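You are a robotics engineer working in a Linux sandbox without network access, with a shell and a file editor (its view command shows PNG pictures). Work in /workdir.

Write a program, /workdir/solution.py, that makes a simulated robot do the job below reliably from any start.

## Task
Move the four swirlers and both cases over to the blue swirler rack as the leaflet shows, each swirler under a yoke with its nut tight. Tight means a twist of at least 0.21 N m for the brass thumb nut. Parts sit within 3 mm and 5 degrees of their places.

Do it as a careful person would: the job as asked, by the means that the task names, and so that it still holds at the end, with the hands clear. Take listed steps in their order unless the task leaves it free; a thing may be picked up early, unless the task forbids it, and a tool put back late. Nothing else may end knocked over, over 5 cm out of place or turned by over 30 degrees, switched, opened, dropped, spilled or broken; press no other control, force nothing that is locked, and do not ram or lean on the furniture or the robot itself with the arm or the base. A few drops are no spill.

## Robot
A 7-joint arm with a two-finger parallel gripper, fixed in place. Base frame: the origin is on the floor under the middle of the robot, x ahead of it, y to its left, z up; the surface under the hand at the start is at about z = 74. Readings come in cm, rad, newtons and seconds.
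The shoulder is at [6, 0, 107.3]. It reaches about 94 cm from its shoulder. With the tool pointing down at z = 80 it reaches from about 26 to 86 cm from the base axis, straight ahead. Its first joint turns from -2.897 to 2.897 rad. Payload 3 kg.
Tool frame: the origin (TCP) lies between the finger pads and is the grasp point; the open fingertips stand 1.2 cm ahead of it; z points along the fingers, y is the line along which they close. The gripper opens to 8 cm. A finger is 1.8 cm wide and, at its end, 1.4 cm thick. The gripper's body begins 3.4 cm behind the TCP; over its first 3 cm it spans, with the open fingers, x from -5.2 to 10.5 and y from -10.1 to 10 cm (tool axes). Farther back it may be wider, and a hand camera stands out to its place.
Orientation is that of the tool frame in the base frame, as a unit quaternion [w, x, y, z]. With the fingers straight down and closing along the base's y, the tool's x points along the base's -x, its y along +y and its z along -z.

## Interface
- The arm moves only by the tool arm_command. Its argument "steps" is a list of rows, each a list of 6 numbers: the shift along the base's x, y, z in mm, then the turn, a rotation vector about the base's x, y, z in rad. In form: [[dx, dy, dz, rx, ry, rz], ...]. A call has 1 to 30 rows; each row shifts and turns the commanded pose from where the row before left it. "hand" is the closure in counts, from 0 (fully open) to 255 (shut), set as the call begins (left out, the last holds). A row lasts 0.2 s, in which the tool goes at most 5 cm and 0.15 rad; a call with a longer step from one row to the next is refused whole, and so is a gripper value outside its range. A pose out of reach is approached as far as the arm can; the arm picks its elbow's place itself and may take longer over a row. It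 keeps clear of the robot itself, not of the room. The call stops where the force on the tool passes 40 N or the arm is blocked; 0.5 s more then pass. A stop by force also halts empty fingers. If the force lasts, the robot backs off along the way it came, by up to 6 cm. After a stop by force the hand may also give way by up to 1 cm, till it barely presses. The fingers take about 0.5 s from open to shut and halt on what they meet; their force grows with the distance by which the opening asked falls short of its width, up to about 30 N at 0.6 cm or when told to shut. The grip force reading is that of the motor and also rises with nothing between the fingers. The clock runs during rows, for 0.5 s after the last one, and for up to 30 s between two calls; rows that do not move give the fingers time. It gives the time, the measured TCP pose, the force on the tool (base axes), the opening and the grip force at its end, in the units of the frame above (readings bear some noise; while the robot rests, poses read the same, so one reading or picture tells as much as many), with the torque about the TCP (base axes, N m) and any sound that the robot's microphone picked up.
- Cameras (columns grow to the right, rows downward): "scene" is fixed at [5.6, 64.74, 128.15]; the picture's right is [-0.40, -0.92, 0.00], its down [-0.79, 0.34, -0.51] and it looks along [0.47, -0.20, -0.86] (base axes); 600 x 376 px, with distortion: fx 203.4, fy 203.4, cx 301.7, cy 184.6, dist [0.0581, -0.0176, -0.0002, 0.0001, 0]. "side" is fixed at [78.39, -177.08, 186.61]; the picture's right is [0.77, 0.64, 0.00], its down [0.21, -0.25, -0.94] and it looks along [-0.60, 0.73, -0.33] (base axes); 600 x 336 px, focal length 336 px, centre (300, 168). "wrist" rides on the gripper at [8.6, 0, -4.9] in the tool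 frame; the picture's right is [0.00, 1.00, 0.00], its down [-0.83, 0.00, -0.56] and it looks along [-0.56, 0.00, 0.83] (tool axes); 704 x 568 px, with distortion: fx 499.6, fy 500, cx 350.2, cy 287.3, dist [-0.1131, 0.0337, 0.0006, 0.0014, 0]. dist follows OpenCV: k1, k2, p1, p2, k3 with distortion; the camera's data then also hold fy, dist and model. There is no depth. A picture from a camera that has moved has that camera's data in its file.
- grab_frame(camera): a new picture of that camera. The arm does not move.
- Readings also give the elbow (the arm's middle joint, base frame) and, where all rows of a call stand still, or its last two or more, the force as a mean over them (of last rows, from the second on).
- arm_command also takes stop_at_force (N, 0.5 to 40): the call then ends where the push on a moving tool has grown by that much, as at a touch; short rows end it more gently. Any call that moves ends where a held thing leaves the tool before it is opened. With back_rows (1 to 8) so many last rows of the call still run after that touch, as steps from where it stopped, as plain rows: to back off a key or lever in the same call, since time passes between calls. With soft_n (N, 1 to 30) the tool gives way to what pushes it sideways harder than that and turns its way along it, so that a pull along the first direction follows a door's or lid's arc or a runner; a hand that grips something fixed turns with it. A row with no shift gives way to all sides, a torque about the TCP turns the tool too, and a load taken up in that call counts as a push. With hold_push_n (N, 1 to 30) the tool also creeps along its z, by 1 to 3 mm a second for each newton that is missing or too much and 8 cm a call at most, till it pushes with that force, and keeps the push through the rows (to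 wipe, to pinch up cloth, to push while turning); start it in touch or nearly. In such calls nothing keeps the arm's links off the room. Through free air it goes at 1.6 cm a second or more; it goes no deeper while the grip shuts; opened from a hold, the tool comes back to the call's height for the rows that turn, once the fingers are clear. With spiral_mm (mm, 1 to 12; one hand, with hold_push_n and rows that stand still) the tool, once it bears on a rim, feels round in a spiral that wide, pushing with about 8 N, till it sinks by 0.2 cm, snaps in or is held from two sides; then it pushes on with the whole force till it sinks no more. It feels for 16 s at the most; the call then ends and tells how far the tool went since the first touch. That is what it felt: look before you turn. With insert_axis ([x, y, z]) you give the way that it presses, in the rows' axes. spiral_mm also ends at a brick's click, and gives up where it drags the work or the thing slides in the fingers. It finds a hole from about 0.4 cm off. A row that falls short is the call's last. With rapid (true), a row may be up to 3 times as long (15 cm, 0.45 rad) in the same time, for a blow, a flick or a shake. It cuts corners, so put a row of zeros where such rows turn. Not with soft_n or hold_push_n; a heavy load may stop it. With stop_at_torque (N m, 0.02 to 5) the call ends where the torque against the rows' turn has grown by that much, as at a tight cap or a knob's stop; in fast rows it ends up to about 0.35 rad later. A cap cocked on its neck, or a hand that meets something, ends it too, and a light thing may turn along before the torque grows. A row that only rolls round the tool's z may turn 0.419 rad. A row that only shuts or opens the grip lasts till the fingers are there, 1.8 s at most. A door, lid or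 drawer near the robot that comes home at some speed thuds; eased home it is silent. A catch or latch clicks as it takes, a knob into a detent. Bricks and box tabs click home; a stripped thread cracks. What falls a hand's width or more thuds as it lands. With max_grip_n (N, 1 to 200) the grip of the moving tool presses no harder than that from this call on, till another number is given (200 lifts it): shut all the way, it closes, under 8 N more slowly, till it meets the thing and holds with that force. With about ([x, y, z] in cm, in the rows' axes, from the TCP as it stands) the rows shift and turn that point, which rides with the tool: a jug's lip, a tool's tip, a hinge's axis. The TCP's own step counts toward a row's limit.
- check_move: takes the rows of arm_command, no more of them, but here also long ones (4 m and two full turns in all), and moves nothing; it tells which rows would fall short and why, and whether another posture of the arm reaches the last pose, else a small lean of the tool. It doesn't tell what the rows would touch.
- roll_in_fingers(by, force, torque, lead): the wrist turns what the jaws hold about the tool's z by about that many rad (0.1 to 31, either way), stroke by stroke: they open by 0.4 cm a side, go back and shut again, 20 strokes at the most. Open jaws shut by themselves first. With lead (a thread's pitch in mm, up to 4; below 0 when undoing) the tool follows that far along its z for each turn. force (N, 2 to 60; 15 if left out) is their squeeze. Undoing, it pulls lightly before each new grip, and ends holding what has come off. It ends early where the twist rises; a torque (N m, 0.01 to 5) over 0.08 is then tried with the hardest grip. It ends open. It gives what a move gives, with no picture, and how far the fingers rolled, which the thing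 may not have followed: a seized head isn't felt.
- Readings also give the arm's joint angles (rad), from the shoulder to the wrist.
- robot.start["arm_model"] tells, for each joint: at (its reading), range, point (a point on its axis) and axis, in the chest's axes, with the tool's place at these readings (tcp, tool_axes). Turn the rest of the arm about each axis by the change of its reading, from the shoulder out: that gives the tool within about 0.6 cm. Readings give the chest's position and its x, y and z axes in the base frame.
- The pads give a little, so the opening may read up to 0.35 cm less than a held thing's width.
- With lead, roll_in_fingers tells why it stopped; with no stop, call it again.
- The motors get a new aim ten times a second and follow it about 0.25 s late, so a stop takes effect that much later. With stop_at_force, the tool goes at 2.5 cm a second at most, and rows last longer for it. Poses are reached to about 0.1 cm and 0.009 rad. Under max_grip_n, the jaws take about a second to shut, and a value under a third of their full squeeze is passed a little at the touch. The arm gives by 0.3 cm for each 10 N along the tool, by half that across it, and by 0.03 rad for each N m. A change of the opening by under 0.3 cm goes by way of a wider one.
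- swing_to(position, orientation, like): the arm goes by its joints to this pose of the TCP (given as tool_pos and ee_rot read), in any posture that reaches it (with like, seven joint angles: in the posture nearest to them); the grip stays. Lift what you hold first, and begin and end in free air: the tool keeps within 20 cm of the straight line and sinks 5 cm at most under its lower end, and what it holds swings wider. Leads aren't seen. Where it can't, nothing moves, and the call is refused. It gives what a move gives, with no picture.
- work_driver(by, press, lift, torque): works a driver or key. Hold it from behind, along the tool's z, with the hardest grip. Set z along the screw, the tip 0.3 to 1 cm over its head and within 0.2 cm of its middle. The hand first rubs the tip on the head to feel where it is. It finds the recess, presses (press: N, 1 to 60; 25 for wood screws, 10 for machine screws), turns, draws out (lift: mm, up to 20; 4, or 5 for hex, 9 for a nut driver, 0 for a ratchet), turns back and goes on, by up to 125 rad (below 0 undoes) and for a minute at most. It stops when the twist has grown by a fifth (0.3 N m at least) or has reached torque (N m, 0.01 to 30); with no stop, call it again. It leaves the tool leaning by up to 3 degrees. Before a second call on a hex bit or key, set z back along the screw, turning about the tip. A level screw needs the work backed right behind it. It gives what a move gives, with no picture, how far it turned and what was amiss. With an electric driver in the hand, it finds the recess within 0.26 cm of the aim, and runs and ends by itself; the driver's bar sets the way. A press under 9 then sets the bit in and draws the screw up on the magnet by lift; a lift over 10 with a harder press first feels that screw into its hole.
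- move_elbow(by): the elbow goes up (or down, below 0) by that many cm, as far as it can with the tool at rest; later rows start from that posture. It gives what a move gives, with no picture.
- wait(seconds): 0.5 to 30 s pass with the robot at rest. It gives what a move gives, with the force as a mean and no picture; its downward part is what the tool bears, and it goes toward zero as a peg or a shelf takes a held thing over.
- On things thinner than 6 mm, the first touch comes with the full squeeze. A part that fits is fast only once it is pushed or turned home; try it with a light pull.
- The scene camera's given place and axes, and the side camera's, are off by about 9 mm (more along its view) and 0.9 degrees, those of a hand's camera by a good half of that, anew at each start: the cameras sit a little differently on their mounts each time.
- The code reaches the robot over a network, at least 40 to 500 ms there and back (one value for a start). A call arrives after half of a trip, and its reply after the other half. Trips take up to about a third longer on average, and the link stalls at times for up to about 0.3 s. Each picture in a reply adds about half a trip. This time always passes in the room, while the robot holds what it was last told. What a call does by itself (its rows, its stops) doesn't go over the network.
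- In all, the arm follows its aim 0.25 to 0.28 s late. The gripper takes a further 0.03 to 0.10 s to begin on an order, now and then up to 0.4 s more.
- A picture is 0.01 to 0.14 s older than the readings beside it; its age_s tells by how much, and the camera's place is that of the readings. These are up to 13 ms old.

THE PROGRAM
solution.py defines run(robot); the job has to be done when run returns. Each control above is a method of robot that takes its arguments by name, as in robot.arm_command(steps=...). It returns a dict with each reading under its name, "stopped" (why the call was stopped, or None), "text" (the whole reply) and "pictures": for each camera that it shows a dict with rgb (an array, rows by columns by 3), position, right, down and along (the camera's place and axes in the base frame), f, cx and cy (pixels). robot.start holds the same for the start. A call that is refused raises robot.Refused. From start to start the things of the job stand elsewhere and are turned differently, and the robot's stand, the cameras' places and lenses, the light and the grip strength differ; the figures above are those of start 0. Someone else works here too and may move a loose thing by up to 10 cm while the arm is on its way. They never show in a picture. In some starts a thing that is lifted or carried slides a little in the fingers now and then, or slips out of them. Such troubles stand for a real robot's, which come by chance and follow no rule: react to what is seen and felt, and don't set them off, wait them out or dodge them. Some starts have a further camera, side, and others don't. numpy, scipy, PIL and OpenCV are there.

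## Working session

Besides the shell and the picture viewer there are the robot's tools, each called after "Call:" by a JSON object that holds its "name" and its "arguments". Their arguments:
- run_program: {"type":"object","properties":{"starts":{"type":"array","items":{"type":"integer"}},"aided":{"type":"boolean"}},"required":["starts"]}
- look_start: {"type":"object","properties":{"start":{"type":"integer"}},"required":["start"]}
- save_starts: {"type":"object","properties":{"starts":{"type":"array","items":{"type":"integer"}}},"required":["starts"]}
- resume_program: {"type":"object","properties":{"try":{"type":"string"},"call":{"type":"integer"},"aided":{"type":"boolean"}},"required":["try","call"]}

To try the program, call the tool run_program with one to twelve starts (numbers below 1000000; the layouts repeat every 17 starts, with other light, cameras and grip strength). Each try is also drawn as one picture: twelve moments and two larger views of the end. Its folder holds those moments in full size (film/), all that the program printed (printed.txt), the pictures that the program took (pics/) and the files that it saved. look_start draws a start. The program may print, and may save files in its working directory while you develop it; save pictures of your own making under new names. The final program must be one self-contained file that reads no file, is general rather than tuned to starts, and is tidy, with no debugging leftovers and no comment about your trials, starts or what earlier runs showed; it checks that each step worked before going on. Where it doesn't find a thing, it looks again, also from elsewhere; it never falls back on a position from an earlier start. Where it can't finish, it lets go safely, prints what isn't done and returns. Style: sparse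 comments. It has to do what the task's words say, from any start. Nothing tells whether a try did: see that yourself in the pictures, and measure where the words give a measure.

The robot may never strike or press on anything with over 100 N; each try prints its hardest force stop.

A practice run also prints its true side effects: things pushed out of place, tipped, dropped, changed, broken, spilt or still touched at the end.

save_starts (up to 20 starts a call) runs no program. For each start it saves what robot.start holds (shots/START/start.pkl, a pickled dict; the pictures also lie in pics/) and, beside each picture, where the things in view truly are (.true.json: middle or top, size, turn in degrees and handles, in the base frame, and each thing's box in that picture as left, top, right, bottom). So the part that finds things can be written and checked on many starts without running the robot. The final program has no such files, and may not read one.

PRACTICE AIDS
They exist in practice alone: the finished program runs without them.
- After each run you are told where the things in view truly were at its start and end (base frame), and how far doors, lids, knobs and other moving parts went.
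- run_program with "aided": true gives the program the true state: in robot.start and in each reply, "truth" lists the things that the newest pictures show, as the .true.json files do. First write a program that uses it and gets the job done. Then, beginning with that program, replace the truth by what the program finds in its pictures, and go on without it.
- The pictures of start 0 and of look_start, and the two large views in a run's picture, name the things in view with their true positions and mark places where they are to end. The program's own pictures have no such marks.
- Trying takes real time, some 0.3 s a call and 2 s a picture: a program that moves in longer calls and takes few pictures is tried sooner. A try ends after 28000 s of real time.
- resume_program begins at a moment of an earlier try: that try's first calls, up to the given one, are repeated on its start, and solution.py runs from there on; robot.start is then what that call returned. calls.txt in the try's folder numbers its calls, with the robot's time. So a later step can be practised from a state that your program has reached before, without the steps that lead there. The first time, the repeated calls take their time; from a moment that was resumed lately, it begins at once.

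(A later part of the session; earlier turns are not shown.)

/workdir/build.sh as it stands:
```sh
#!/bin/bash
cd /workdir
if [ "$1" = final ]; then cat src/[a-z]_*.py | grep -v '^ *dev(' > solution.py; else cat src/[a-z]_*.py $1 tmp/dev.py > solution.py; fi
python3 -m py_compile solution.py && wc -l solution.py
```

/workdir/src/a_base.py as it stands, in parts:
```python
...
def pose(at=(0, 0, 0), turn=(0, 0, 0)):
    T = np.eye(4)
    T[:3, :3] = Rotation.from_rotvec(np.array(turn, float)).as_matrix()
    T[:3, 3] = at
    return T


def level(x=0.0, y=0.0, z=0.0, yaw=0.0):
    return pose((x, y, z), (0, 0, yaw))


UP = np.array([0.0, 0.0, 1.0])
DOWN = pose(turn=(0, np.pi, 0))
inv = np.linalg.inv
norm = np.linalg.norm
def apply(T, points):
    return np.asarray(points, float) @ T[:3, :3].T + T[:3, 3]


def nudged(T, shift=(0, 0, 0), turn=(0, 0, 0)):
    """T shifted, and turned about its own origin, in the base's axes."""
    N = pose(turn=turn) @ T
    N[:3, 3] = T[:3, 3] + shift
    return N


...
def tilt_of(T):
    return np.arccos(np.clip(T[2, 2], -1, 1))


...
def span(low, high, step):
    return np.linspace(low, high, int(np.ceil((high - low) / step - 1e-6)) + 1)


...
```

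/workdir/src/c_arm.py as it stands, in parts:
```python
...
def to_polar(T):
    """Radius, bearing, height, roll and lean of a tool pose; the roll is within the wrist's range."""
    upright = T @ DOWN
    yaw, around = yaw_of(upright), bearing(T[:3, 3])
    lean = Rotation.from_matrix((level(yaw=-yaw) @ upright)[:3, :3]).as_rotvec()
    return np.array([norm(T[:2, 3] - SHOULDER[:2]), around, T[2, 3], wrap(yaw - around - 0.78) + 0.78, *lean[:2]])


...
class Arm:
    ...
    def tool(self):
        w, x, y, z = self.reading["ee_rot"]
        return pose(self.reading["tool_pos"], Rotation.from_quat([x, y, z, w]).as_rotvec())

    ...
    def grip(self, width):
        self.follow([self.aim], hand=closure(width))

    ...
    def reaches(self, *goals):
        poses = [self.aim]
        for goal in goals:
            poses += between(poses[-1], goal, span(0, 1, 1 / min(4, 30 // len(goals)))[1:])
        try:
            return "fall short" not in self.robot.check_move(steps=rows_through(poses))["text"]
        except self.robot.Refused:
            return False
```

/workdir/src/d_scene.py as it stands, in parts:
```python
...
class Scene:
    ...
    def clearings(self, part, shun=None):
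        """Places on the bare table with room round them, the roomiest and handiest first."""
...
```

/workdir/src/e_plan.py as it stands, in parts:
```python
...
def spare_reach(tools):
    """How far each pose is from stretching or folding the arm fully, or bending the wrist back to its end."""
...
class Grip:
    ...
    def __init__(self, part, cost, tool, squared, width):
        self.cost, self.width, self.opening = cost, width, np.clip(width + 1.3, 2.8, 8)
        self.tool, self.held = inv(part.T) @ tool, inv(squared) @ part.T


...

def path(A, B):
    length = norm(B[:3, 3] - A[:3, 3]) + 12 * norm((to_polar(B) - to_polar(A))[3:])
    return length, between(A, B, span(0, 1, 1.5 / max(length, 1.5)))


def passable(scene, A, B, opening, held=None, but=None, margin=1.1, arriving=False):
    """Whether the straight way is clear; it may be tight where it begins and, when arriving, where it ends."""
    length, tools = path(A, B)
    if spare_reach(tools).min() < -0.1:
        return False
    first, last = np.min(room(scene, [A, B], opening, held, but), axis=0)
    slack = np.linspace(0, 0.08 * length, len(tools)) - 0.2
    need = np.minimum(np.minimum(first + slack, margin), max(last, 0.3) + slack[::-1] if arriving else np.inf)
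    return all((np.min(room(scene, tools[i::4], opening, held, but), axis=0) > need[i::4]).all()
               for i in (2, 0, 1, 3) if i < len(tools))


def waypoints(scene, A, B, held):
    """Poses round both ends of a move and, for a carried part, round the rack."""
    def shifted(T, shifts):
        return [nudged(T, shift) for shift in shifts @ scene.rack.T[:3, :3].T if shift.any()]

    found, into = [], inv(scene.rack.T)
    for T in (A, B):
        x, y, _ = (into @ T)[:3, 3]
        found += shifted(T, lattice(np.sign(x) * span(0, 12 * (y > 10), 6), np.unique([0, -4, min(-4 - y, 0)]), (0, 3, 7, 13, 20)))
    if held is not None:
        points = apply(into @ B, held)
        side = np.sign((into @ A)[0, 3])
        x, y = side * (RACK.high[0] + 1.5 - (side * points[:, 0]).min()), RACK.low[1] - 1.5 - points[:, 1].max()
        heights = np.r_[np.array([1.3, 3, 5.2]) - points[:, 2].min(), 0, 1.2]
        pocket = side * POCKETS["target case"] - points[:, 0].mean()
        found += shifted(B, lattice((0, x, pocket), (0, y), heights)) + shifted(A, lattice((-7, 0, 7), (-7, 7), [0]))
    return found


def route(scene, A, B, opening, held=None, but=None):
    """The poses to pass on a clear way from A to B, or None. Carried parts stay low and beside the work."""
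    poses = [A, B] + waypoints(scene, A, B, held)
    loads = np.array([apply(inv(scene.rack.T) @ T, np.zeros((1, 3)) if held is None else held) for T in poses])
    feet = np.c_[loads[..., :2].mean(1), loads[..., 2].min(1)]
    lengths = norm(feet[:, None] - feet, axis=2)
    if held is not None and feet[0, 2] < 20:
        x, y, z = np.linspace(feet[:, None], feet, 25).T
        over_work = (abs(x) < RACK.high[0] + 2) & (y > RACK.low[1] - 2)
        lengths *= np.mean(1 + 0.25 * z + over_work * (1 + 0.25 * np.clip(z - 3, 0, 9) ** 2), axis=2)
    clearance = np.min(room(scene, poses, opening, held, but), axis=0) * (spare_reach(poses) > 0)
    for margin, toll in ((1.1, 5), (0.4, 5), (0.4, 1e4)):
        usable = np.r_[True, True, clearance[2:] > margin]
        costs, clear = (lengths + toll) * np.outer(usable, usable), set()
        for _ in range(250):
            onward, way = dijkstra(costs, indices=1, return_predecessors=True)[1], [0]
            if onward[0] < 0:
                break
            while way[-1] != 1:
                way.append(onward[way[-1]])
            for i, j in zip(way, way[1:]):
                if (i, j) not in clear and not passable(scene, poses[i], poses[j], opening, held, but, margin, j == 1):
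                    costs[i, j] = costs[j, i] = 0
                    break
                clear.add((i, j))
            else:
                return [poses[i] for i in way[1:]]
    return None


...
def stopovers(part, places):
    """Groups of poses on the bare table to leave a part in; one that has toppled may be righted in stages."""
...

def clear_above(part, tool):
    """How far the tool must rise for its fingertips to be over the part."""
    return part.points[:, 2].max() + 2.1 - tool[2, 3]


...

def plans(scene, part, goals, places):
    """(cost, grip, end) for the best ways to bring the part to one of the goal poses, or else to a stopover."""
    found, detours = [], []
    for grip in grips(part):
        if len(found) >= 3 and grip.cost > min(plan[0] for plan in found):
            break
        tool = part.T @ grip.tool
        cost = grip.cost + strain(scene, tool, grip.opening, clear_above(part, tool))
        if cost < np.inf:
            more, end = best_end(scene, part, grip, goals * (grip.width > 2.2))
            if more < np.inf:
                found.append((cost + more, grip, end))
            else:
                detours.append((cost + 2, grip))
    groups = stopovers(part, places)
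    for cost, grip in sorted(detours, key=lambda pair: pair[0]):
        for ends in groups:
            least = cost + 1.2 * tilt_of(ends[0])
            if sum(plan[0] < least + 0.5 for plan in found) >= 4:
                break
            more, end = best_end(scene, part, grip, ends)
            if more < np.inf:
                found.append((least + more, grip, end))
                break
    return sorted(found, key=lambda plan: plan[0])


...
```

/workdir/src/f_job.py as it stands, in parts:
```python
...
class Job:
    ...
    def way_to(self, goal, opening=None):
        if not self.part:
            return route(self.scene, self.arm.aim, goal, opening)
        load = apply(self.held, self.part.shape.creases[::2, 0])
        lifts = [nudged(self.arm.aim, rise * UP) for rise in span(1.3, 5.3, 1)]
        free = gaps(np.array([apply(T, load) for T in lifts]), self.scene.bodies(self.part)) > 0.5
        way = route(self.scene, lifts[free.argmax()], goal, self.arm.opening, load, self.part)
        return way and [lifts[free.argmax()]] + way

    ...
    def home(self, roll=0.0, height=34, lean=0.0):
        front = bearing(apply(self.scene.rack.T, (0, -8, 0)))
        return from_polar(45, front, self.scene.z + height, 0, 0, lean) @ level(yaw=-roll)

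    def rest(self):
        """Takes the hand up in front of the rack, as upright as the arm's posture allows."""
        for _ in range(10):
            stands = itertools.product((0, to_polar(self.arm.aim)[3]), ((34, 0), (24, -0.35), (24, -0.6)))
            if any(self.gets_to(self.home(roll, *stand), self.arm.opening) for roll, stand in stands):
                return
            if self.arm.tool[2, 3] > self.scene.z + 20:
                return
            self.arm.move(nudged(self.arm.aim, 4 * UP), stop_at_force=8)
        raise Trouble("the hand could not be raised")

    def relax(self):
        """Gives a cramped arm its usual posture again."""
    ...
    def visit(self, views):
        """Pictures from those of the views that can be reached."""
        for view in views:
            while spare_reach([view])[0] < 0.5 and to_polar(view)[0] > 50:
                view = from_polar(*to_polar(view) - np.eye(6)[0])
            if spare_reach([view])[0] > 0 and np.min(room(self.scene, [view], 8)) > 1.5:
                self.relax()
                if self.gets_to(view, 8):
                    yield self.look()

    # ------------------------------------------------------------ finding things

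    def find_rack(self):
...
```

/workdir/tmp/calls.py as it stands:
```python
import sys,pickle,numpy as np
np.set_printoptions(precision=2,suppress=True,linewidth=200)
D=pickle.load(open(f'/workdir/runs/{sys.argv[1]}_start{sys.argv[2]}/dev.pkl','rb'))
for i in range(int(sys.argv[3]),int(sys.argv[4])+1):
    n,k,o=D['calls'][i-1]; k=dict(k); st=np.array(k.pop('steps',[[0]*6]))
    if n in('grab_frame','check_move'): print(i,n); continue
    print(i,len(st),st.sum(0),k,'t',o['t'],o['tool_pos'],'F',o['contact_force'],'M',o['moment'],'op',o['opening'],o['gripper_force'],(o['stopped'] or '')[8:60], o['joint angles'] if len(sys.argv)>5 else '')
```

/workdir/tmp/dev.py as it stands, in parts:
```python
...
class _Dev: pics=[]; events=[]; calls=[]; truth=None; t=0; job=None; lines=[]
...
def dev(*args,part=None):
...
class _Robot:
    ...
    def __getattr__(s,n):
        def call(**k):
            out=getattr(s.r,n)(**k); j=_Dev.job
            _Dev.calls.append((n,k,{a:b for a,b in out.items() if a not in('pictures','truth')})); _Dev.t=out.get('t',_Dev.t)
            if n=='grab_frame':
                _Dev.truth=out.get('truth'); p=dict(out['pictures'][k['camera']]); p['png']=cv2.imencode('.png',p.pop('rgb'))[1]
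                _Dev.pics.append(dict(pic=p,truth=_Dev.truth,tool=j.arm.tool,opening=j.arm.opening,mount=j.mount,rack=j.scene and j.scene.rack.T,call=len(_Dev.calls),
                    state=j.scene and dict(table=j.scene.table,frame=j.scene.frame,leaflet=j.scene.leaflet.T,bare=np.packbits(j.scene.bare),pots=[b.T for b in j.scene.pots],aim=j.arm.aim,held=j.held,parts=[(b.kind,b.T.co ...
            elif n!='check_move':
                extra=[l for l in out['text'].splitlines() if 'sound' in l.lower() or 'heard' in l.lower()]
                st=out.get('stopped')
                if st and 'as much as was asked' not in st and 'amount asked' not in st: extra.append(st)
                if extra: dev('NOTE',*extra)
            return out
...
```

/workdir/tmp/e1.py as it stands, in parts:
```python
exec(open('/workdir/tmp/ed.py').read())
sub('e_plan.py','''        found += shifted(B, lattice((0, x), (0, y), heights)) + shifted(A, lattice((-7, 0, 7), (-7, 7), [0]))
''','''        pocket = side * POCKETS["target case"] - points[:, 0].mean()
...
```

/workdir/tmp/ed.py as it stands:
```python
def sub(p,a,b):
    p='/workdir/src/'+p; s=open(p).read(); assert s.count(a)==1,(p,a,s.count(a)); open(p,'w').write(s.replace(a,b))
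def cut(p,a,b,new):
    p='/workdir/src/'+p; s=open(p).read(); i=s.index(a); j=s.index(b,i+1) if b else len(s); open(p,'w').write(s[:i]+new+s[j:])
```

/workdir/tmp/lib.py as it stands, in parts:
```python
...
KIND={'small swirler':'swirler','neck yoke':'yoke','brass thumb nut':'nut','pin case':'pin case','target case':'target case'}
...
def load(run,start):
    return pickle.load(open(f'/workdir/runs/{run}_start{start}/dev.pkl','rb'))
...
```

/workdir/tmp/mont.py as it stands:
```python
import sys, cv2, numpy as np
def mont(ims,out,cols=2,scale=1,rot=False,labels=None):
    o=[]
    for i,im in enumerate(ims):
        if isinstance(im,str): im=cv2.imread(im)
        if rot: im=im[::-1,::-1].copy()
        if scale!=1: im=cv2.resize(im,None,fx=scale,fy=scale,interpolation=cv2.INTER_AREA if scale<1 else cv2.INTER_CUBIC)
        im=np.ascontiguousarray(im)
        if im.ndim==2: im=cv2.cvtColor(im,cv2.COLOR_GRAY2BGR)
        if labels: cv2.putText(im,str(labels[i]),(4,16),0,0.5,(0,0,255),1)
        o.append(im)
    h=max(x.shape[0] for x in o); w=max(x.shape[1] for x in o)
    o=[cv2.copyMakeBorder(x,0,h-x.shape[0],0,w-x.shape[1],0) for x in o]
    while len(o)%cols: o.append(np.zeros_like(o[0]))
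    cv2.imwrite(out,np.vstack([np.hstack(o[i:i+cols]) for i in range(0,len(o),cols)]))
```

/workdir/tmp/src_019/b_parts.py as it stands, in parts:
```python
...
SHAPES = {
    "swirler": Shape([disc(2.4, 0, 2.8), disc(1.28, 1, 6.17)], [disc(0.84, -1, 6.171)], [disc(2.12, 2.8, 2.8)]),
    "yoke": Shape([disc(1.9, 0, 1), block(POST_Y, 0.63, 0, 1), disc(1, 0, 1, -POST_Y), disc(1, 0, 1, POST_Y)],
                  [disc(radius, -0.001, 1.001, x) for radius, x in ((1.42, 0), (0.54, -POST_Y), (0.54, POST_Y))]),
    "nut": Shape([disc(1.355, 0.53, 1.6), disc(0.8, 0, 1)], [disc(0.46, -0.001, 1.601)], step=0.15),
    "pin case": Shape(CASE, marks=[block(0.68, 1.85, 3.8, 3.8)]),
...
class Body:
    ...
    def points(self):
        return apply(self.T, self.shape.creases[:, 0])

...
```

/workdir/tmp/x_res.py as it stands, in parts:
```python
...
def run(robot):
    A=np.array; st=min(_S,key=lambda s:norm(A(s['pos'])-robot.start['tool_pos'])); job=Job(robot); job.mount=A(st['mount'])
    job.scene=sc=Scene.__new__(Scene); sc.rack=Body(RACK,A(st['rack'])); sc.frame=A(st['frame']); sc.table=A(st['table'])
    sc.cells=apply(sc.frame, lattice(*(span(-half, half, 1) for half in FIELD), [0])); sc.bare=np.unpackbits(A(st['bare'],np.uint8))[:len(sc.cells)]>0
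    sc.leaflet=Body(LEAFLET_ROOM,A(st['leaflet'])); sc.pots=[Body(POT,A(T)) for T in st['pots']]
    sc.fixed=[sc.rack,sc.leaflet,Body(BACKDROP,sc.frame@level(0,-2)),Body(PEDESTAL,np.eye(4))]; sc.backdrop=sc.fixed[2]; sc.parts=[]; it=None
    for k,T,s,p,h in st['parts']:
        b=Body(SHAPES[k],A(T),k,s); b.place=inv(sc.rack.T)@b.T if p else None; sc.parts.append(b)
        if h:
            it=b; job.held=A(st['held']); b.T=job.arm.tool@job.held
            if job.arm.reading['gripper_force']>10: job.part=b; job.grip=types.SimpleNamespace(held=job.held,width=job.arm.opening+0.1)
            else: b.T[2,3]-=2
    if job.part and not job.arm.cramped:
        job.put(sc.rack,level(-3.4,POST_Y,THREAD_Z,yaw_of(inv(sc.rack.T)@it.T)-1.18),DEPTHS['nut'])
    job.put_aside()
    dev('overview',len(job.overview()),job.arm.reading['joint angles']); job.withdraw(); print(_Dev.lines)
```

```bash
cd /workdir && python3 - <<'E'
s=open('tmp/dev.py').read()
s=s.replace("            out=getattr(s.r,n)(**k); j=_Dev.job\n","            try: out=getattr(s.r,n)(**k); j=_Dev.job\n            except s.Refused as e: dev('NOTE refused',n,str(e)[:300]); raise\n")
open('tmp/dev.py','w').write(s)
E
./build.sh tmp/x_res.py; python3 tmp/calls.py 020 61 1 22 j | sed 's/ M \[[^]]*\]//' | cut -c1-230; python3 - <<'E'
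import pickle
D=pickle.load(open('/workdir/runs/020_start61/dev.pkl','rb'))
for i,(n,k,o) in enumerate(D['calls'][:16]):
    if n=='check_move': print(i+1,o['text'][:260])
E
```

```text
1749 solution.py
1 3 [ 0.  0. 40.  0.  0.  0.] {'stop_at_force': 8} t 113.0 [25.95, 44.77, 88.24] F [0.2, -1.0, -1.2] op 2.52 37.3  [2.538, 0.794, -1.187, 2.751, -0.024, -0.499, 1.045]
2 3 [ 0.  0. 40.  0.  0.  0.] {'stop_at_force': 8} t 116.8 [25.97, 44.74, 92.28] F [-0.8, 0.9, -1.5] op 2.52 36.8  [2.672, 0.674, -1.335, 2.782, 0.03, -0.408, 0.901]
3 check_move
4 check_move
5 check_move
6 10 [ 83.52 -97.14  58.23  -0.16   0.19   0.23] {} t 120.6 [34.26, 35.07, 98.02] F [0.9, 0.3, -1.5] op 2.52 37.0  [2.684, 0.258, -2.073, 2.546, -1.864, -0.365, 1.772]
7 check_move
8 check_move
9 check_move
10 check_move
11 check_move
12 check_move
13 30 [  0.     0.   -88.63   0.     0.     0.  ] {'stop_at_force': 10} t 129.9 [34.25, 35.02, 89.0] F [1.2, 0.0, -1.7] op 2.52 36.9  [1.988, 0.379, -1.272, 2.791, -0.785, -0.55, 0.798]
14 30 [  0.     0.   -88.63   0.     0.     0.  ] {'stop_at_force': 10} t 133.7 [34.31, 35.06, 84.72] F [-0.3, -0.9, -0.4] op 2.52 37.0  [0.918, 0.298, -0.024, 2.824, -0.002, -0.579, 0.012]
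15 2 [0. 0. 0. 0. 0. 0.] {} t 134.8 [34.3, 35.06, 84.72] F [-0.1, -0.5, -0.7] op 2.52 37.3  [0.918, 0.298, -0.024, 2.824, -0.002, -0.579, 0.014]
16 1 [0. 0. 0. 0. 0. 0.] {'hand': 146} t 135.8 [34.29, 35.17, 84.68] F [-0.2, 0.1, -0.3] op 3.41 0.1  [0.922, 0.298, -0.024, 2.822, 0.002, -0.574, 0.009]
17 7 [ 0.    0.   33.54  0.    0.    0.  ] {} t 137.8 [34.26, 35.14, 88.05] F [0.7, 0.5, 0.7] op 3.41 0.0  [0.922, 0.154, -0.023, 2.857, 0.01, -0.464, 0.0]
18 check_move
19 8 [-57.66  44.69  80.58  -0.55   0.5   -0.1 ] {'hand': 0} t 141.6 [28.53, 39.65, 96.2] F [0.3, -0.5, -0.2] op 7.95 0.1  [2.068, -0.08, -1.023, 2.395, -0.037, 0.937, 0.281]
20 grab_frame
21 check_move
22 6 [ 112.74 -113.34    0.      0.      0.     -0.  ] {'hand': 0} t 143.9 [39.88, 28.19, 96.15] F [-0.3, -0.2, 0.1] op 7.95 0.1  [1.88, -0.206, -1.175, 2.436, -0.244, 0.956, 0.091]
3 would fall short: row 7, 8 (row 7: joint 5, 6 at its end (1 is at the shoulder); short by 4.7 cm and 0.209 rad; another posture of the arm reaches the last pose)
4 would fall short: row 8 (row 8: joint 5 at its end (1 is at the shoulder); short by 3.0 cm and 0.122 rad; another posture of the arm reaches the last pose)
5 every row is in reach
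7 would fall short: row 8, 9, 10, 11, 12 (row 8: joint 1, 5 at its end (1 is at the shoulder); short by 6.7 cm and 0.489 rad; another posture of the arm reaches the last pose)
8 would fall short: row 5, 6, 7, 8, 9, 10, 11, 12 (row 5: the arm would meet the robot's body; short by 0.6 cm and 0.0 rad; another posture of the arm reaches the last pose)
9 would fall short: row 6, 7, 8, 9, 10, 11, 12 (row 6: the arm would meet the robot's body; short by 11.1 cm and 0.07 rad; another posture of the arm reaches the last pose)
10 would fall short: row 6, 7, 8, 9, 10, 11, 12 (row 6: joint 1, 6 at its end (1 is at the shoulder); short by 14.3 cm and 0.087 rad; another posture of the arm reaches the last pose)
11 would fall short: row 6, 7, 8, 9, 10, 11, 12 (row 6: the arm would meet the robot's body; short by 4.3 cm and 0.087 rad; another posture of the arm reaches the last pose)
12 would fall short: row 6, 8, 9, 10, 11, 12 (row 6: the arm would meet the robot's body; short by 4.8 cm and 0.017 rad; another posture of the arm reaches the last pose)
```

Call:
{"name": "resume_program", "arguments": {"try": "019_start61", "call": 69}}

```text
start 61: the program ran to its end; ended at 150 s after 29 calls; force stops 0; side effects: none; picture: runs/021_start61/film.png
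truly, at the start (base frame, cm): small swirler middle [12.2, 49.8, 77.1], turned -54.0 degrees; neck yoke middle [6.6, 43.3, 74.5], turned 29.0 degrees; small swirler middle [16.0, 57.2, 77.1], turned 76.0 degrees; neck yoke middle [16.3, 32.4, 74.5], turned 64.0 degrees; small swirler middle [20.1, 65.7, 77.1], turned -166.0 degrees; neck yoke middle [28.1, 22.5, 74.5], turned -157.0 degrees; small swirler middle [6.7, 61.9, 77.1], turned -66.0 degrees; neck yoke middle [41.1, 9.9, 74.5], turned 42.0 degrees; pin case middle [56.1, 6.5, 75.9], turned -40.0 degrees; target case middle [63.1, 12.8, 75.9], turned -100.0 degrees; brass thumb nut middle [47.8, 11.5, 74.8], turned -41.0 degrees; brass thumb nut middle [54.3, 17.7, 74.8], turned -16.0 degrees; brass thumb nut middle [71.5, 32.4, 74.8], turned 71.0 degrees; brass thumb nut middle [64.7, 26.4, 74.8], turned 165.0 degrees; blue swirler rack middle [35.4, 35.1, 77.4], turned -45.0 degrees
truly, at the end (base frame, cm): small swirler middle [33.8, 34.3, 79.8], turned -96.0 degrees; neck yoke middle [6.6, 43.3, 74.5], turned 29.0 degrees; small swirler middle [16.0, 57.3, 77.1], turned 76.0 degrees; neck yoke middle [16.3, 32.4, 74.5], turned 64.0 degrees; small swirler middle [20.1, 65.7, 77.1], turned -166.0 degrees; neck yoke middle [28.1, 22.5, 74.5], turned -157.0 degrees; small swirler middle [6.7, 61.9, 77.1], turned -66.0 degrees; neck yoke middle [41.1, 9.9, 74.5], turned 42.0 degrees; pin case middle [56.1, 6.5, 75.9], turned -40.0 degrees; target case middle [63.1, 12.8, 75.9], turned -100.0 degrees; brass thumb nut middle [47.8, 11.5, 74.8], turned -41.0 degrees; brass thumb nut middle [54.3, 17.7, 74.8], turned -16.0 degrees; brass thumb nut middle [71.5, 32.4, 74.8], turned 71.0 degrees; brass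 thumb nut middle [64.7, 26.4, 74.8], turned 165.0 degrees; leaflet middle [49.4, 49.1, 91.3], turned -45.0 degrees; blue swirler rack middle [35.4, 35.1, 77.4], turned -45.0 degrees
['0s c0 p-1 relax [2.47 0.96 -1.11 2.71 -0.10 -0.58 1.24]', '121s c6 p-1 raised [2.69 0.27 -2.09 2.56 -1.82 -0.37 1.72] [45.04 0.89 97.99 -0.00 -0.00 -0.60]', '121s c6 p-1 NOTE refused swing_to it found no way there; nothing moved', '121s c6 p-1 relaxed [2.69 0.27 -2.09 2.56 -1.82 -0.37 1.72] None', '144s c23 p1 overview 2 [1.91 -0.23 -1.21 2.44 -0.27 0.96 0.12]', '144s c23 p1 relax [1.91 -0.23 -1.21 2.44 -0.27 0.96 0.12]', '146s c25 p1 raised [1.83 -0.47 -0.85 2.36 -0.39 1.15 0.30] [44.81 0.89 108.07 0.01 -0.00 0.00]', '149s c26 p1 relaxed [0.79 -0.30 0.10 2.37 0.04 1.07 -0.03] None']
```

```bash
cd /workdir && cat > tmp/fk.py <<'E'
exec(open('/workdir/tmp/lib.py').read())
M=pickle.load(open('/workdir/shots/0/start.pkl','rb'))['arm_model']
def fk(q):
    T=np.eye(4)
    for a,p,ax,qq in zip(M['at'],M['point'],M['axis'],q):
        T=T@pose(p,np.array(ax)*(qq-a))@pose(-np.array(p))
    E=pose(M['tcp']); E[:3,:3]=np.array(M['tool_axes']).T
    return level(z=107.3)@T@E
def line(a,b):
    Ts=[fk(q) for q in np.linspace(a,b,21)]; P=np.array([T[:3,3] for T in Ts]); L=np.linspace(P[0],P[-1],50)
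    print('ends',P[0].round(1),P[-1].round(1),'dev',norm(P[:,None]-L,axis=2).min(1).max().round(1),'sink',(min(P[0,2],P[-1,2])-P[:,2].min()).round(1),'tilt',max(tilt_of(T@DOWN) for T in Ts).round(2))
if __name__=='__main__':
    line([2.69,0.27,-2.09,2.56,-1.82,-0.37,1.72],[0.79,-0.30,0.10,2.37,0.04,1.07,-0.03])
    line([0.53,0.28,0.48,2.04,2.88,-0.57,-2.88],[0.81,-0.08,0.12,2.64,0.03,0.28,-0.02])
    line([0.53,0.28,0.48,2.04,2.88,-0.57,-2.88],[0.79,-0.30,0.10,2.37,0.04,1.07,-0.03])
    line([1.83,-0.47,-0.85,2.36,-0.39,1.15,0.30],[0.79,-0.30,0.10,2.37,0.04,1.07,-0.03])
E
python3 tmp/fk.py
```

```text
ends [34.5 35.  98.2] [ 34.1  35.2 108. ] dev 10.3 sink 2.2 tilt 0.64
ends [34.8 38.4 94.4] [35.  38.5 94.7] dev 13.2 sink 0.0 tilt 0.73
ends [34.8 38.4 94.4] [ 34.1  35.2 108. ] dev 17.4 sink 0.0 tilt 0.95
ends [ 34.   34.8 107.8] [ 34.1  35.2 108. ] dev 2.6 sink 0.0 tilt 0.04
```

```bash
cd /workdir && python3 - <<'E'
s=open('tmp/x_res.py').read()
i=s.index("    if job.part and not job.arm.cramped")
s=s[:i]+'''    job.rest(); arm=job.arm
    def attempt(name,goal,like=True):
        radius, around, _, roll, *_ = to_polar(goal)
        turn = np.roll(Rotation.from_matrix(goal[:3, :3]).as_quat(), 1)
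        k=dict(like=[around, 0.035 * (radius - 52), 0, 2.2, 0, 1.0, -roll]) if like else {}
        try:
            arm.reading=robot.swing_to(position=goal[:3,3].tolist(),orientation=turn.tolist(),**k); arm.aim=arm.tool; print(name,'ok',arm.reading['joint angles'],arm.reading['t'],arm.opening)
        except robot.Refused as e: print(name,'refused')
    print(arm.reading['joint angles'])
    attempt('home',job.home())
    attempt('lean35',job.home(0,34,-0.35))
    attempt('lean60',job.home(0,34,-0.6))
    attempt('same',arm.tool)
    attempt('home nolike',job.home(),False)
    arm.reading=robot.move_elbow(by=20); print('elbow',arm.reading['joint angles'])
    attempt('home',job.home())
'''
open('tmp/x_sw.py','w').write(s)
E
./build.sh tmp/x_sw.py
```

```text
1761 solution.py
```

Call:
{"name": "resume_program", "arguments": {"try": "019_start61", "call": 69}}

```text
start 61: the program ran to its end; ended at 136 s after 17 calls; force stops 0; side effects: none; picture: runs/022_start61/film.png
truly, at the start (base frame, cm): small swirler middle [12.2, 49.8, 77.1], turned -54.0 degrees; neck yoke middle [6.6, 43.3, 74.5], turned 29.0 degrees; small swirler middle [16.0, 57.2, 77.1], turned 76.0 degrees; neck yoke middle [16.3, 32.4, 74.5], turned 64.0 degrees; small swirler middle [20.1, 65.7, 77.1], turned -166.0 degrees; neck yoke middle [28.1, 22.5, 74.5], turned -157.0 degrees; small swirler middle [6.7, 61.9, 77.1], turned -66.0 degrees; neck yoke middle [41.1, 9.9, 74.5], turned 42.0 degrees; pin case middle [56.1, 6.5, 75.9], turned -40.0 degrees; target case middle [63.1, 12.8, 75.9], turned -100.0 degrees; brass thumb nut middle [47.8, 11.5, 74.8], turned -41.0 degrees; brass thumb nut middle [54.3, 17.7, 74.8], turned -16.0 degrees; brass thumb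 nut middle [71.5, 32.4, 74.8], turned 71.0 degrees; brass thumb nut middle [64.7, 26.4, 74.8], turned 165.0 degrees; blue swirler rack middle [35.4, 35.1, 77.4], turned -45.0 degrees
truly, at the end (base frame, cm): small swirler middle [25.7, 45.1, 79.7], turned -105.0 degrees; neck yoke middle [6.6, 43.3, 74.5], turned 29.0 degrees; small swirler middle [16.0, 57.3, 77.1], turned 76.0 degrees; neck yoke middle [16.3, 32.4, 74.5], turned 64.0 degrees; small swirler middle [20.1, 65.7, 77.1], turned -166.0 degrees; neck yoke middle [28.1, 22.5, 74.5], turned -157.0 degrees; small swirler middle [6.7, 61.9, 77.1], turned -66.0 degrees; neck yoke middle [41.1, 9.9, 74.5], turned 42.0 degrees; pin case middle [56.1, 6.5, 75.9], turned -40.0 degrees; target case middle [63.1, 12.8, 75.9], turned -100.0 degrees; brass thumb nut middle [47.8, 11.5, 74.8], turned -41.0 degrees; brass thumb nut middle [54.3, 17.7, 74.8], turned -16.0 degrees; brass thumb nut middle [71.5, 32.4, 74.8], turned 71.0 degrees; brass thumb nut middle [64.7, 26.4, 74.8], turned 165.0 degrees; leaflet middle [49.4, 49.1, 91.3], turned -45.0 degrees; blue swirler rack middle [35.4, 35.1, 77.4], turned -45.0 degrees
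[2.454, 0.473, -1.895, 2.595, -1.614, -0.572, 2.075]
home ok [0.782, -0.302, 0.105, 2.372, 0.031, 1.068, -0.024] 127.0 0.04
lean35 ok [0.548, -0.492, 0.347, 2.627, 0.279, 0.642, -0.199] 128.4 0.04
lean60 ok [0.543, -0.55, 0.426, 2.768, 0.557, 0.318, -0.394] 129.7 0.04
same ok [1.264, -0.553, -0.447, 2.763, -0.597, 0.33, 0.428] 132.1 0.04
home nolike ok [0.812, -0.298, 0.077, 2.368, 0.021, 1.073, -0.019] 134.0 0.04
elbow [0.812, -0.298, 0.077, 2.37, 0.021, 1.072, -0.017]
home ok [0.812, -0.298, 0.077, 2.37, 0.021, 1.072, -0.017] 135.9 0.04
```

Call:
{"name": "resume_program", "arguments": {"try": "019_start63", "call": 187}}

```text
start 63: the program ran to its end; ended at 355 s after 10 calls; force stops 0; side effects: none; picture: runs/023_start63/film.png
truly, at the start (base frame, cm): small swirler middle [31.4, 77.6, 77.1], turned 107.0 degrees; neck yoke middle [7.5, 53.0, 74.5], turned -123.0 degrees; small swirler middle [17.9, 79.8, 77.1], turned 103.0 degrees; neck yoke middle [22.2, 39.3, 74.5], turned 41.0 degrees; small swirler middle [20.9, 68.5, 77.1], turned -51.0 degrees; neck yoke middle [30.3, 25.1, 74.5], turned 37.0 degrees; small swirler middle [1.6, 66.1, 77.1], turned -136.0 degrees; neck yoke middle [43.0, 15.8, 74.5], turned 43.0 degrees; pin case middle [54.8, 14.0, 75.9], turned -137.0 degrees; target case middle [65.5, 23.7, 75.9], turned 13.0 degrees; brass thumb nut middle [53.2, 23.2, 74.8], turned -44.0 degrees; brass thumb nut middle [35.7, 15.3, 74.8], turned 60.0 degrees; brass thumb nut middle [72.4, 29.4, 74.8], turned 117.0 degrees; brass thumb nut middle [62.4, 16.5, 74.8], turned -128.0 degrees; blue swirler rack middle [35.4, 42.1, 77.4], turned -45.0 degrees; leaflet middle [49.4, 56.2, 91.3], turned -45.0 degrees
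truly, at the end (base frame, cm): small swirler middle [28.1, 49.4, 78.6], turned 62.0 degrees; neck yoke middle [32.9, 44.6, 79.0], turned 135.0 degrees; small swirler middle [33.0, 44.6, 78.6], turned 79.0 degrees; neck yoke middle [28.1, 49.4, 79.0], turned -45.0 degrees; small swirler middle [37.7, 39.7, 78.6], turned -51.0 degrees; neck yoke middle [42.6, 35.0, 79.0], turned -44.0 degrees; small swirler middle [42.6, 35.0, 78.6], turned 177.0 degrees; neck yoke middle [37.7, 39.8, 79.0], turned 135.0 degrees; pin case middle [54.8, 14.0, 75.9], turned -137.0 degrees; target case middle [65.5, 23.7, 75.9], turned 13.0 degrees; brass thumb nut middle [53.2, 23.2, 74.8], turned -44.0 degrees; brass thumb nut middle [35.7, 15.3, 74.8], turned 60.0 degrees; brass thumb nut middle [72.4, 29.4, 74.8], turned 117.0 degrees; brass thumb nut middle [62.4, 16.5, 74.8], turned -128.0 degrees; blue swirler rack middle [35.4, 42.1, 77.4], turned -45.0 degrees; leaflet middle [49.4, 56.2, 91.3], turned -45.0 degrees
[0.068, 0.141, 1.019, 2.176, 2.866, -0.548, -2.871]
home ok [0.876, -0.302, 0.112, 2.37, 0.035, 1.072, -0.031] 344.0 4.59
lean35 ok [0.663, -0.487, 0.333, 2.625, 0.272, 0.646, -0.201] 345.6 4.59
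lean60 ok [1.36, -0.553, -0.443, 2.768, -0.595, 0.321, 0.422] 347.8 4.59
same ok [0.654, -0.548, 0.415, 2.772, 0.555, 0.312, -0.398] 350.3 4.59
home nolike ok [0.878, -0.302, 0.112, 2.372, 0.035, 1.072, -0.026] 352.3 4.59
elbow [0.878, -0.302, 0.112, 2.372, 0.037, 1.072, -0.026]
home ok [0.878, -0.302, 0.112, 2.372, 0.035, 1.072, -0.026] 354.4 4.59
```

```bash
cd /workdir && python3 tmp/mkres.py 019:66:462 019:63:181 019:61:69 017:12:255 018:18:215 && python3 - <<'E'
s=open('tmp/x_res.py').read(); o=open('tmp/x_sw.py').read()
open('tmp/x_sw.py','w').write(s[:s.index("    if job.part and not job.arm.cramped")]+o[o.index("    job.rest(); arm"):])
E
./build.sh tmp/x_sw.py
```

```text
1761 solution.py
```

Call:
{"name": "resume_program", "arguments": {"try": "019_start63", "call": 181}}

```text
start 63: the program ran to its end; ended at 333 s after 10 calls; force stops 0; side effects: sr yoke1 is still touched; picture: runs/024_start63/film.png
truly, at the start (base frame, cm): small swirler middle [31.4, 77.6, 77.1], turned 107.0 degrees; neck yoke middle [7.5, 53.0, 74.5], turned -123.0 degrees; small swirler middle [17.9, 79.8, 77.1], turned 103.0 degrees; neck yoke middle [22.2, 39.3, 74.5], turned 41.0 degrees; small swirler middle [20.9, 68.5, 77.1], turned -51.0 degrees; neck yoke middle [30.3, 25.1, 74.5], turned 37.0 degrees; small swirler middle [1.6, 66.1, 77.1], turned -136.0 degrees; neck yoke middle [43.0, 15.8, 74.5], turned 43.0 degrees; pin case middle [54.8, 14.0, 75.9], turned -137.0 degrees; target case middle [65.5, 23.7, 75.9], turned 13.0 degrees; brass thumb nut middle [53.2, 23.2, 74.8], turned -44.0 degrees; brass thumb nut middle [35.7, 15.3, 74.8], turned 60.0 degrees; brass thumb nut middle [72.4, 29.4, 74.8], turned 117.0 degrees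; brass thumb nut middle [62.4, 16.5, 74.8], turned -128.0 degrees; blue swirler rack middle [35.4, 42.1, 77.4], turned -45.0 degrees; leaflet middle [49.4, 56.2, 91.3], turned -45.0 degrees
truly, at the end (base frame, cm): small swirler middle [28.1, 49.4, 78.6], turned 62.0 degrees; neck yoke middle [32.9, 44.6, 79.0], turned 135.0 degrees; small swirler middle [33.0, 44.6, 78.6], turned 79.0 degrees; neck yoke middle [30.6, 37.7, 96.7], turned -2.0 degrees; small swirler middle [37.7, 39.7, 78.6], turned -51.0 degrees; neck yoke middle [42.6, 35.0, 79.0], turned -44.0 degrees; small swirler middle [42.6, 35.0, 78.6], turned 177.0 degrees; neck yoke middle [37.7, 39.8, 79.0], turned 135.0 degrees; pin case middle [54.8, 14.0, 75.9], turned -137.0 degrees; target case middle [65.5, 23.7, 75.9], turned 13.0 degrees; brass thumb nut middle [53.2, 23.2, 74.8], turned -44.0 degrees; brass thumb nut middle [72.4, 29.4, 74.8], turned 117.0 degrees; brass thumb nut middle [62.4, 16.5, 74.8], turned -128.0 degrees; blue swirler rack middle [35.4, 42.1, 77.4], turned -45.0 degrees; leaflet middle [49.4, 56.2, 91.3], turned -45.0 degrees
[-0.066, 0.206, 1.204, 2.18, 2.709, -0.572, -2.707]
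home refused
lean35 refused
lean60 refused
same refused
home nolike refused
elbow [-0.068, 0.206, 1.204, 2.18, 2.709, -0.572, -2.707]
home refused
```

```bash
cd /workdir && export OMP_NUM_THREADS=1 OPENBLAS_NUM_THREADS=1 && python3 - <<'E'
exec(open('/workdir/tmp/ed.py').read())
sub('e_plan.py',' and feet[0, 2] < 20:',':')
sub('e_plan.py','''    if spare_reach(tools).min() < -0.1:
''','''    if spare_reach(tools).min() < min(spare_reach([A])[0], 0) - 0.1:
''')
sub('e_plan.py','''        self.tool, self.held = inv(part.T) @ tool, inv(squared) @ part.T
''','''        self.origin, self.tool, self.held = part.T, inv(part.T) @ tool, inv(squared) @ part.T
''')
sub('f_job.py','''        self.relax()
        if not self.part:
            return
        self.held = self.grip.held
        for ends in stopovers(self.part, self.scene.clearings(self.part)):
''','''        if not self.part:
            return
        self.held = self.grip.held
        for ends in stopovers(self.part, self.scene.clearings(self.part)) + [self.grip.origin]:
''')
sub('f_job.py','Takes the hand up in front of the rack, as','Takes the empty hand up in front of the rack, as')
sub('c_arm.py','1 / min(4, 30 // len(goals))','1 / min(10, 30 // len(goals))')
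E
sed -n '/def reaches/,$p' src/c_arm.py; grep -n "part.T\[" src/*.py; ./build.sh
```

```text
    def reaches(self, *goals):
        poses = [self.aim]
        for goal in goals:
            poses += between(poses[-1], goal, span(0, 1, 1 / min(10, 30 // len(goals)))[1:])
        try:
            return "fall short" not in self.robot.check_move(steps=rows_through(poses))["text"]
        except self.robot.Refused:
            return False
src/d_scene.py:171:            part.T = part.T @ level(yaw=np.arctan2(part.T[2, 1], part.T[2, 0]))
src/e_plan.py:107:        closing = part.T[:3, :3] @ line
src/e_plan.py:273:        top += min((1.9 * side * part.T[:3, 0] for side in (-1, 1)), key=lambda way: way @ (top - SHOULDER))
src/f_job.py:46:        part.T[2, 3] -= part.points[:, 2].min() - self.scene.z
1728 solution.py
```

```bash
cd /workdir && export OMP_NUM_THREADS=1 OPENBLAS_NUM_THREADS=1 && cat > tmp/t14.py <<'E'
exec(open('/workdir/tmp/lib.py').read())
for r in sys.argv[1:]:
  for d in sorted(glob.glob(f'/workdir/runs/{r}_start*')):
    try: D=pickle.load(open(d+'/dev.pkl','rb'))
    except Exception: continue
    C,P=D['calls'],D['pics']; prev=None
    for i,(n,k,o) in enumerate(C):
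        if n!='arm_command': continue
        if prev and 'hand' not in k and prev['opening']>0.7 and prev['gripper_force']>10 and o['opening']<0.6:
            l=[p for p in P if p['call']<=i][-1]
            if not l.get('state'): continue
            h=[p for p in l['state']['parts'] if p[4]][0]; w,x,y,z=o['ee_rot']; T=pose(o['tool_pos'],Rotation.from_quat([x,y,z,w]).as_rotvec())@l['state']['held']
            b=Body(SHAPES[h[0]],T); foot=b.points[:,2].min()-l['rack'][2,3]
            tr=[t for p in [p for p in P if p['call']>i][:3] for t in p['truth'] or () if KIND.get(t['name'])==h[0]]
            t=min(tr,key=lambda t:norm(t['centre']-b.middle)) if tr else None
            print(d[-11:],i+1,h[0],'at',apply(inv(l['rack']),b.middle)[:2].round(0),'foot',round(foot,1),'->',t and (apply(inv(l['rack']),t['centre']).round(1),t['tilt']),(o['stopped'] or '')[:40])
        prev=o
E
python3 tmp/t14.py 015 016 017 018 019 022
```

```text
/015_start0 108 yoke at [10. -4.] foot 11.2 -> (array([11.5, -8.4,  2.4]), 20) stopped in row 12: the held thing left t
/015_start1 109 yoke at [17. -3.] foot 8.6 -> (array([28.2, -6.9,  0.5]), 0) stopped in row 9: the held thing left th
/015_start1 226 yoke at [-30. -11.] foot 1.8 -> (array([-29.5, -10.6,   0.5]), 0) 
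/015_start2 143 yoke at [ 16. -11.] foot 6.2 -> (array([ 22.4, -12.8,   0.5]), 0) stopped in row 8: the held thing left th
/015_start2 567 target case at [25.  6.] foot 5.9 -> (array([27.7, 10.1,  1.9]), 0) stopped in row 13: the held thing left t
/015_start3 164 yoke at [-14.  -7.] foot 8.8 -> (array([-18.7, -10.4,   0.5]), 180) stopped in row 10: the held thing left t
/015_start6 88 swirler at [-10.  -0.] foot 3.3 -> (array([-13. ,   2.5,   5.4]), 46) 
017_start15 277 nut at [  5. -10.] foot 7.1 -> (array([15.5, -9.4,  0.8]), 0) stopped in row 20: the held thing left t
017_start15 309 nut at [23. -9.] foot 2.8 -> (array([24.6, -3.7,  0.8]), 0) stopped in row 15: the held thing left t
/017_start9 336 nut at [24. -8.] foot 1.3 -> (array([24.7, -3.4,  0.8]), 0) stopped in row 12: the held thing left t
018_start29 319 nut at [ 8. -9.] foot 5.8 -> (array([20.9, -9.3,  0.8]), 0) stopped in row 25: the held thing left t
018_start32 348 nut at [-28.  -3.] foot 2.8 -> (array([-29.1,  -4.9,   1.4]), 90) stopped in row 8: the held thing left th
018_start32 484 target case at [25.  0.] foot 4.3 -> (array([26.1,  2. ,  1.9]), 0) stopped in row 26: the held thing left t
018_start33 288 nut at [ -5. -17.] foot 1.1 -> (array([  3.8, -20. ,   0.8]), 180) stopped in row 9: the held thing left th
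018_start33 504 pin case at [ -1. -11.] foot 4.7 -> (array([ 12.7, -11.4,   1.9]), 0) stopped in row 30: the held thing left t
019_start56 38 swirler at [-22.   0.] foot 3.8 -> (array([-25.8,  -0.7,   3. ]), 0) stopped in row 14: the held thing left t
019_start59 576 target case at [25.  1.] foot 4.1 -> (array([32.8,  7.9,  1.9]), 0) stopped in row 9: the held thing left th
019_start61 38 swirler at [-20.   0.] foot 4.9 -> (array([-29.4,   1.9,   3. ]), 0) stopped in row 15: the held thing left t
019_start64 154 yoke at [-18. -15.] foot 4.0 -> (array([-23.6, -15.5,   0.5]), 0) stopped in row 9: the held thing left th
019_start64 398 nut at [20. -8.] foot 2.6 -> (array([25. , -4. ,  0.8]), 0) stopped in row 11: the held thing left t
019_start64 510 nut at [13. -9.] foot 1.4 -> (array([15.6, -9.9,  0.8]), 0) 
019_start65 151 yoke at [ 18. -12.] foot 2.2 -> (array([ 24.1, -11.8,   0.5]), 0) stopped in row 8: the held thing left th
019_start65 576 pin case at [ 24. -11.] foot 1.4 -> (array([ 25.7, -10.9,   1.9]), 0) stopped in row 11: the force on the toolTraceback (most recent call last):
  File "/workdir/tmp/t14.py", line 10, in <module>
    l=[p for p in P if p['call']<=i][-1]
      ~~~~~~~~~~~~~~~~~~~~~~~~~~~~~~^^^^
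IndexError: list index out of range
```

```bash
cd /workdir && export OMP_NUM_THREADS=1 OPENBLAS_NUM_THREADS=1 && grep -n "clear_above" src/*.py && python3 - <<'E'
exec(open('/workdir/tmp/ed.py').read())
cut('e_plan.py','def clear_above','def plans','')
sub('e_plan.py','''def path(A, B):''','''def clear_above(points, tool):
    """How far the tool must rise for its fingertips to be over some points."""
    return points[:, 2].max() + 2.1 - tool[2, 3]


def above(part, tool):
    return nudged(tool, clear_above(part.points, tool) * UP)


def path(A, B):''')
sub('e_plan.py','clear_above(part, tool))','clear_above(part.points, tool))')
sub('e_plan.py','np.array([1.3, 3, 5.2]) - points','np.array([clear_above(apply(B, held), B) - 0.2, 3, 5.2]) - points')
sub('f_job.py','''        lifts = [nudged(self.arm.aim, rise * UP) for rise in span(1.3, 5.3, 1)]
''','''        least = clear_above(apply(self.arm.aim, load), self.arm.aim) - 0.2
        lifts = [nudged(self.arm.aim, (least + more) * UP) for more in range(5)]
''')
E
./build.sh; WAYS=1 python3 tmp/dry.py 3 13 | cut -c1-150
```

```text
src/e_plan.py:233:def clear_above(part, tool):
src/e_plan.py:239:    return nudged(tool, clear_above(part, tool) * UP)
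src/e_plan.py:249:        cost = grip.cost + strain(scene, tool, grip.opening, clear_above(part, tool))
1729 solution.py
layout 3 52s rows 2120
    way swirler 1.1s -27,-6,8 -17,0,10 10,0,9
    way swirler 0.4s -28,5,8 -17,0,10 3,0,9
    way swirler 0.5s -37,0,8 -24,0,10 -3,0,9
  swirler [-30.  14.] cost 1.11 [-1.06  0.   -0.4 ] w 2.6
    way swirler 0.4s -30,14,8 -24,0,10 -10,0,9
    way yoke 0.8s 7,-15,3 10,-14,11 10,0,10
    way yoke 0.6s -7,-15,3 3,-14,11 3,0,10
    way yoke 0.9s -23,-13,3 -3,-14,11 -3,0,10
  yoke [ 24. -13.] cost 2.86 [-1.44  0.   -0.1 ] w 1.26
    way yoke 0.6s 21,-13,3 21,-17,6 -21,-17,3
    way yoke 0.8s -23,-15,3 -10,-14,11 -10,0,10
    way nut 1.2s 20,-19,4 17,-9,4 17,5,7 17,5,9 10,5,9
    way nut 2.2s 37,-7,4 23,5,4 17,5,10 3,5,9
    way nut 2.3s 25,-1,4 25,-1,7 23,-9,7 -3,-9,4 -3,-9,10 -3,5,10 -3,5,9
  nut [28. 23.] cost 2.86 [-0.12  0.14 -0.2 ] w 2.8
    way nut 4.3s 28,23,4 40,19,7 23,-9,7 -10,-9,11 -10,5,11 -10,5,10
    way pin case 2.0s 26,-7,6 24,-11,6 19,-14,6 -17,-11,8 -17,0,7
    way target case 0.9s 32,15,6 38,11,6 24,0,8 17,0,7
layout 13 41s rows 2028
    way swirler 0.9s -27,-6,8 -17,0,10 10,0,9
    way swirler 0.9s -37,-8,8 -17,0,10 3,0,9
    way swirler 0.2s -27,3,8 -17,0,10 -3,0,9
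  swirler [-32.  16.] cost 1.23 [-0.73  0.   -0.6 ] w 2.6
    way swirler 0.3s -32,15,8 -17,0,10 -10,0,9
    way yoke 0.9s 7,-16,3 10,-14,11 10,0,10
    way yoke 1.1s 22,-16,3 3,-14,11 3,0,10
    way yoke 0.9s -24,-15,3 -3,-14,11 -3,0,10
  yoke [ -7. -14.] cost 1.25 [1.7 0.  0.5] w 3.8
    way yoke 0.8s -7,-14,3 -10,-14,11 -10,0,10
    way nut 1.0s 36,-17,4 23,-9,4 17,5,9 10,5,9
    way nut 1.8s 27,-2,4 27,-2,7 17,5,7 17,5,10 3,5,9
    way nut 1.8s 35,1,4 17,-9,4 -3,-9,10 -3,5,10 -3,5,9
  nut [25. 13.] cost 2.68 [ 1.85  0.07 -0.5 ] w 2.8
    way nut 2.5s 25,13,4 25,9,11 23,-9,5 -10,-9,11 -10,5,11 -10,5,10
    way pin case 0.7s 35,-7,6 24,-11,6 -17,-11,6 -17,-11,8 -17,0,7
    way target case 0.3s 27,5,6 24,0,8 17,0,7
```

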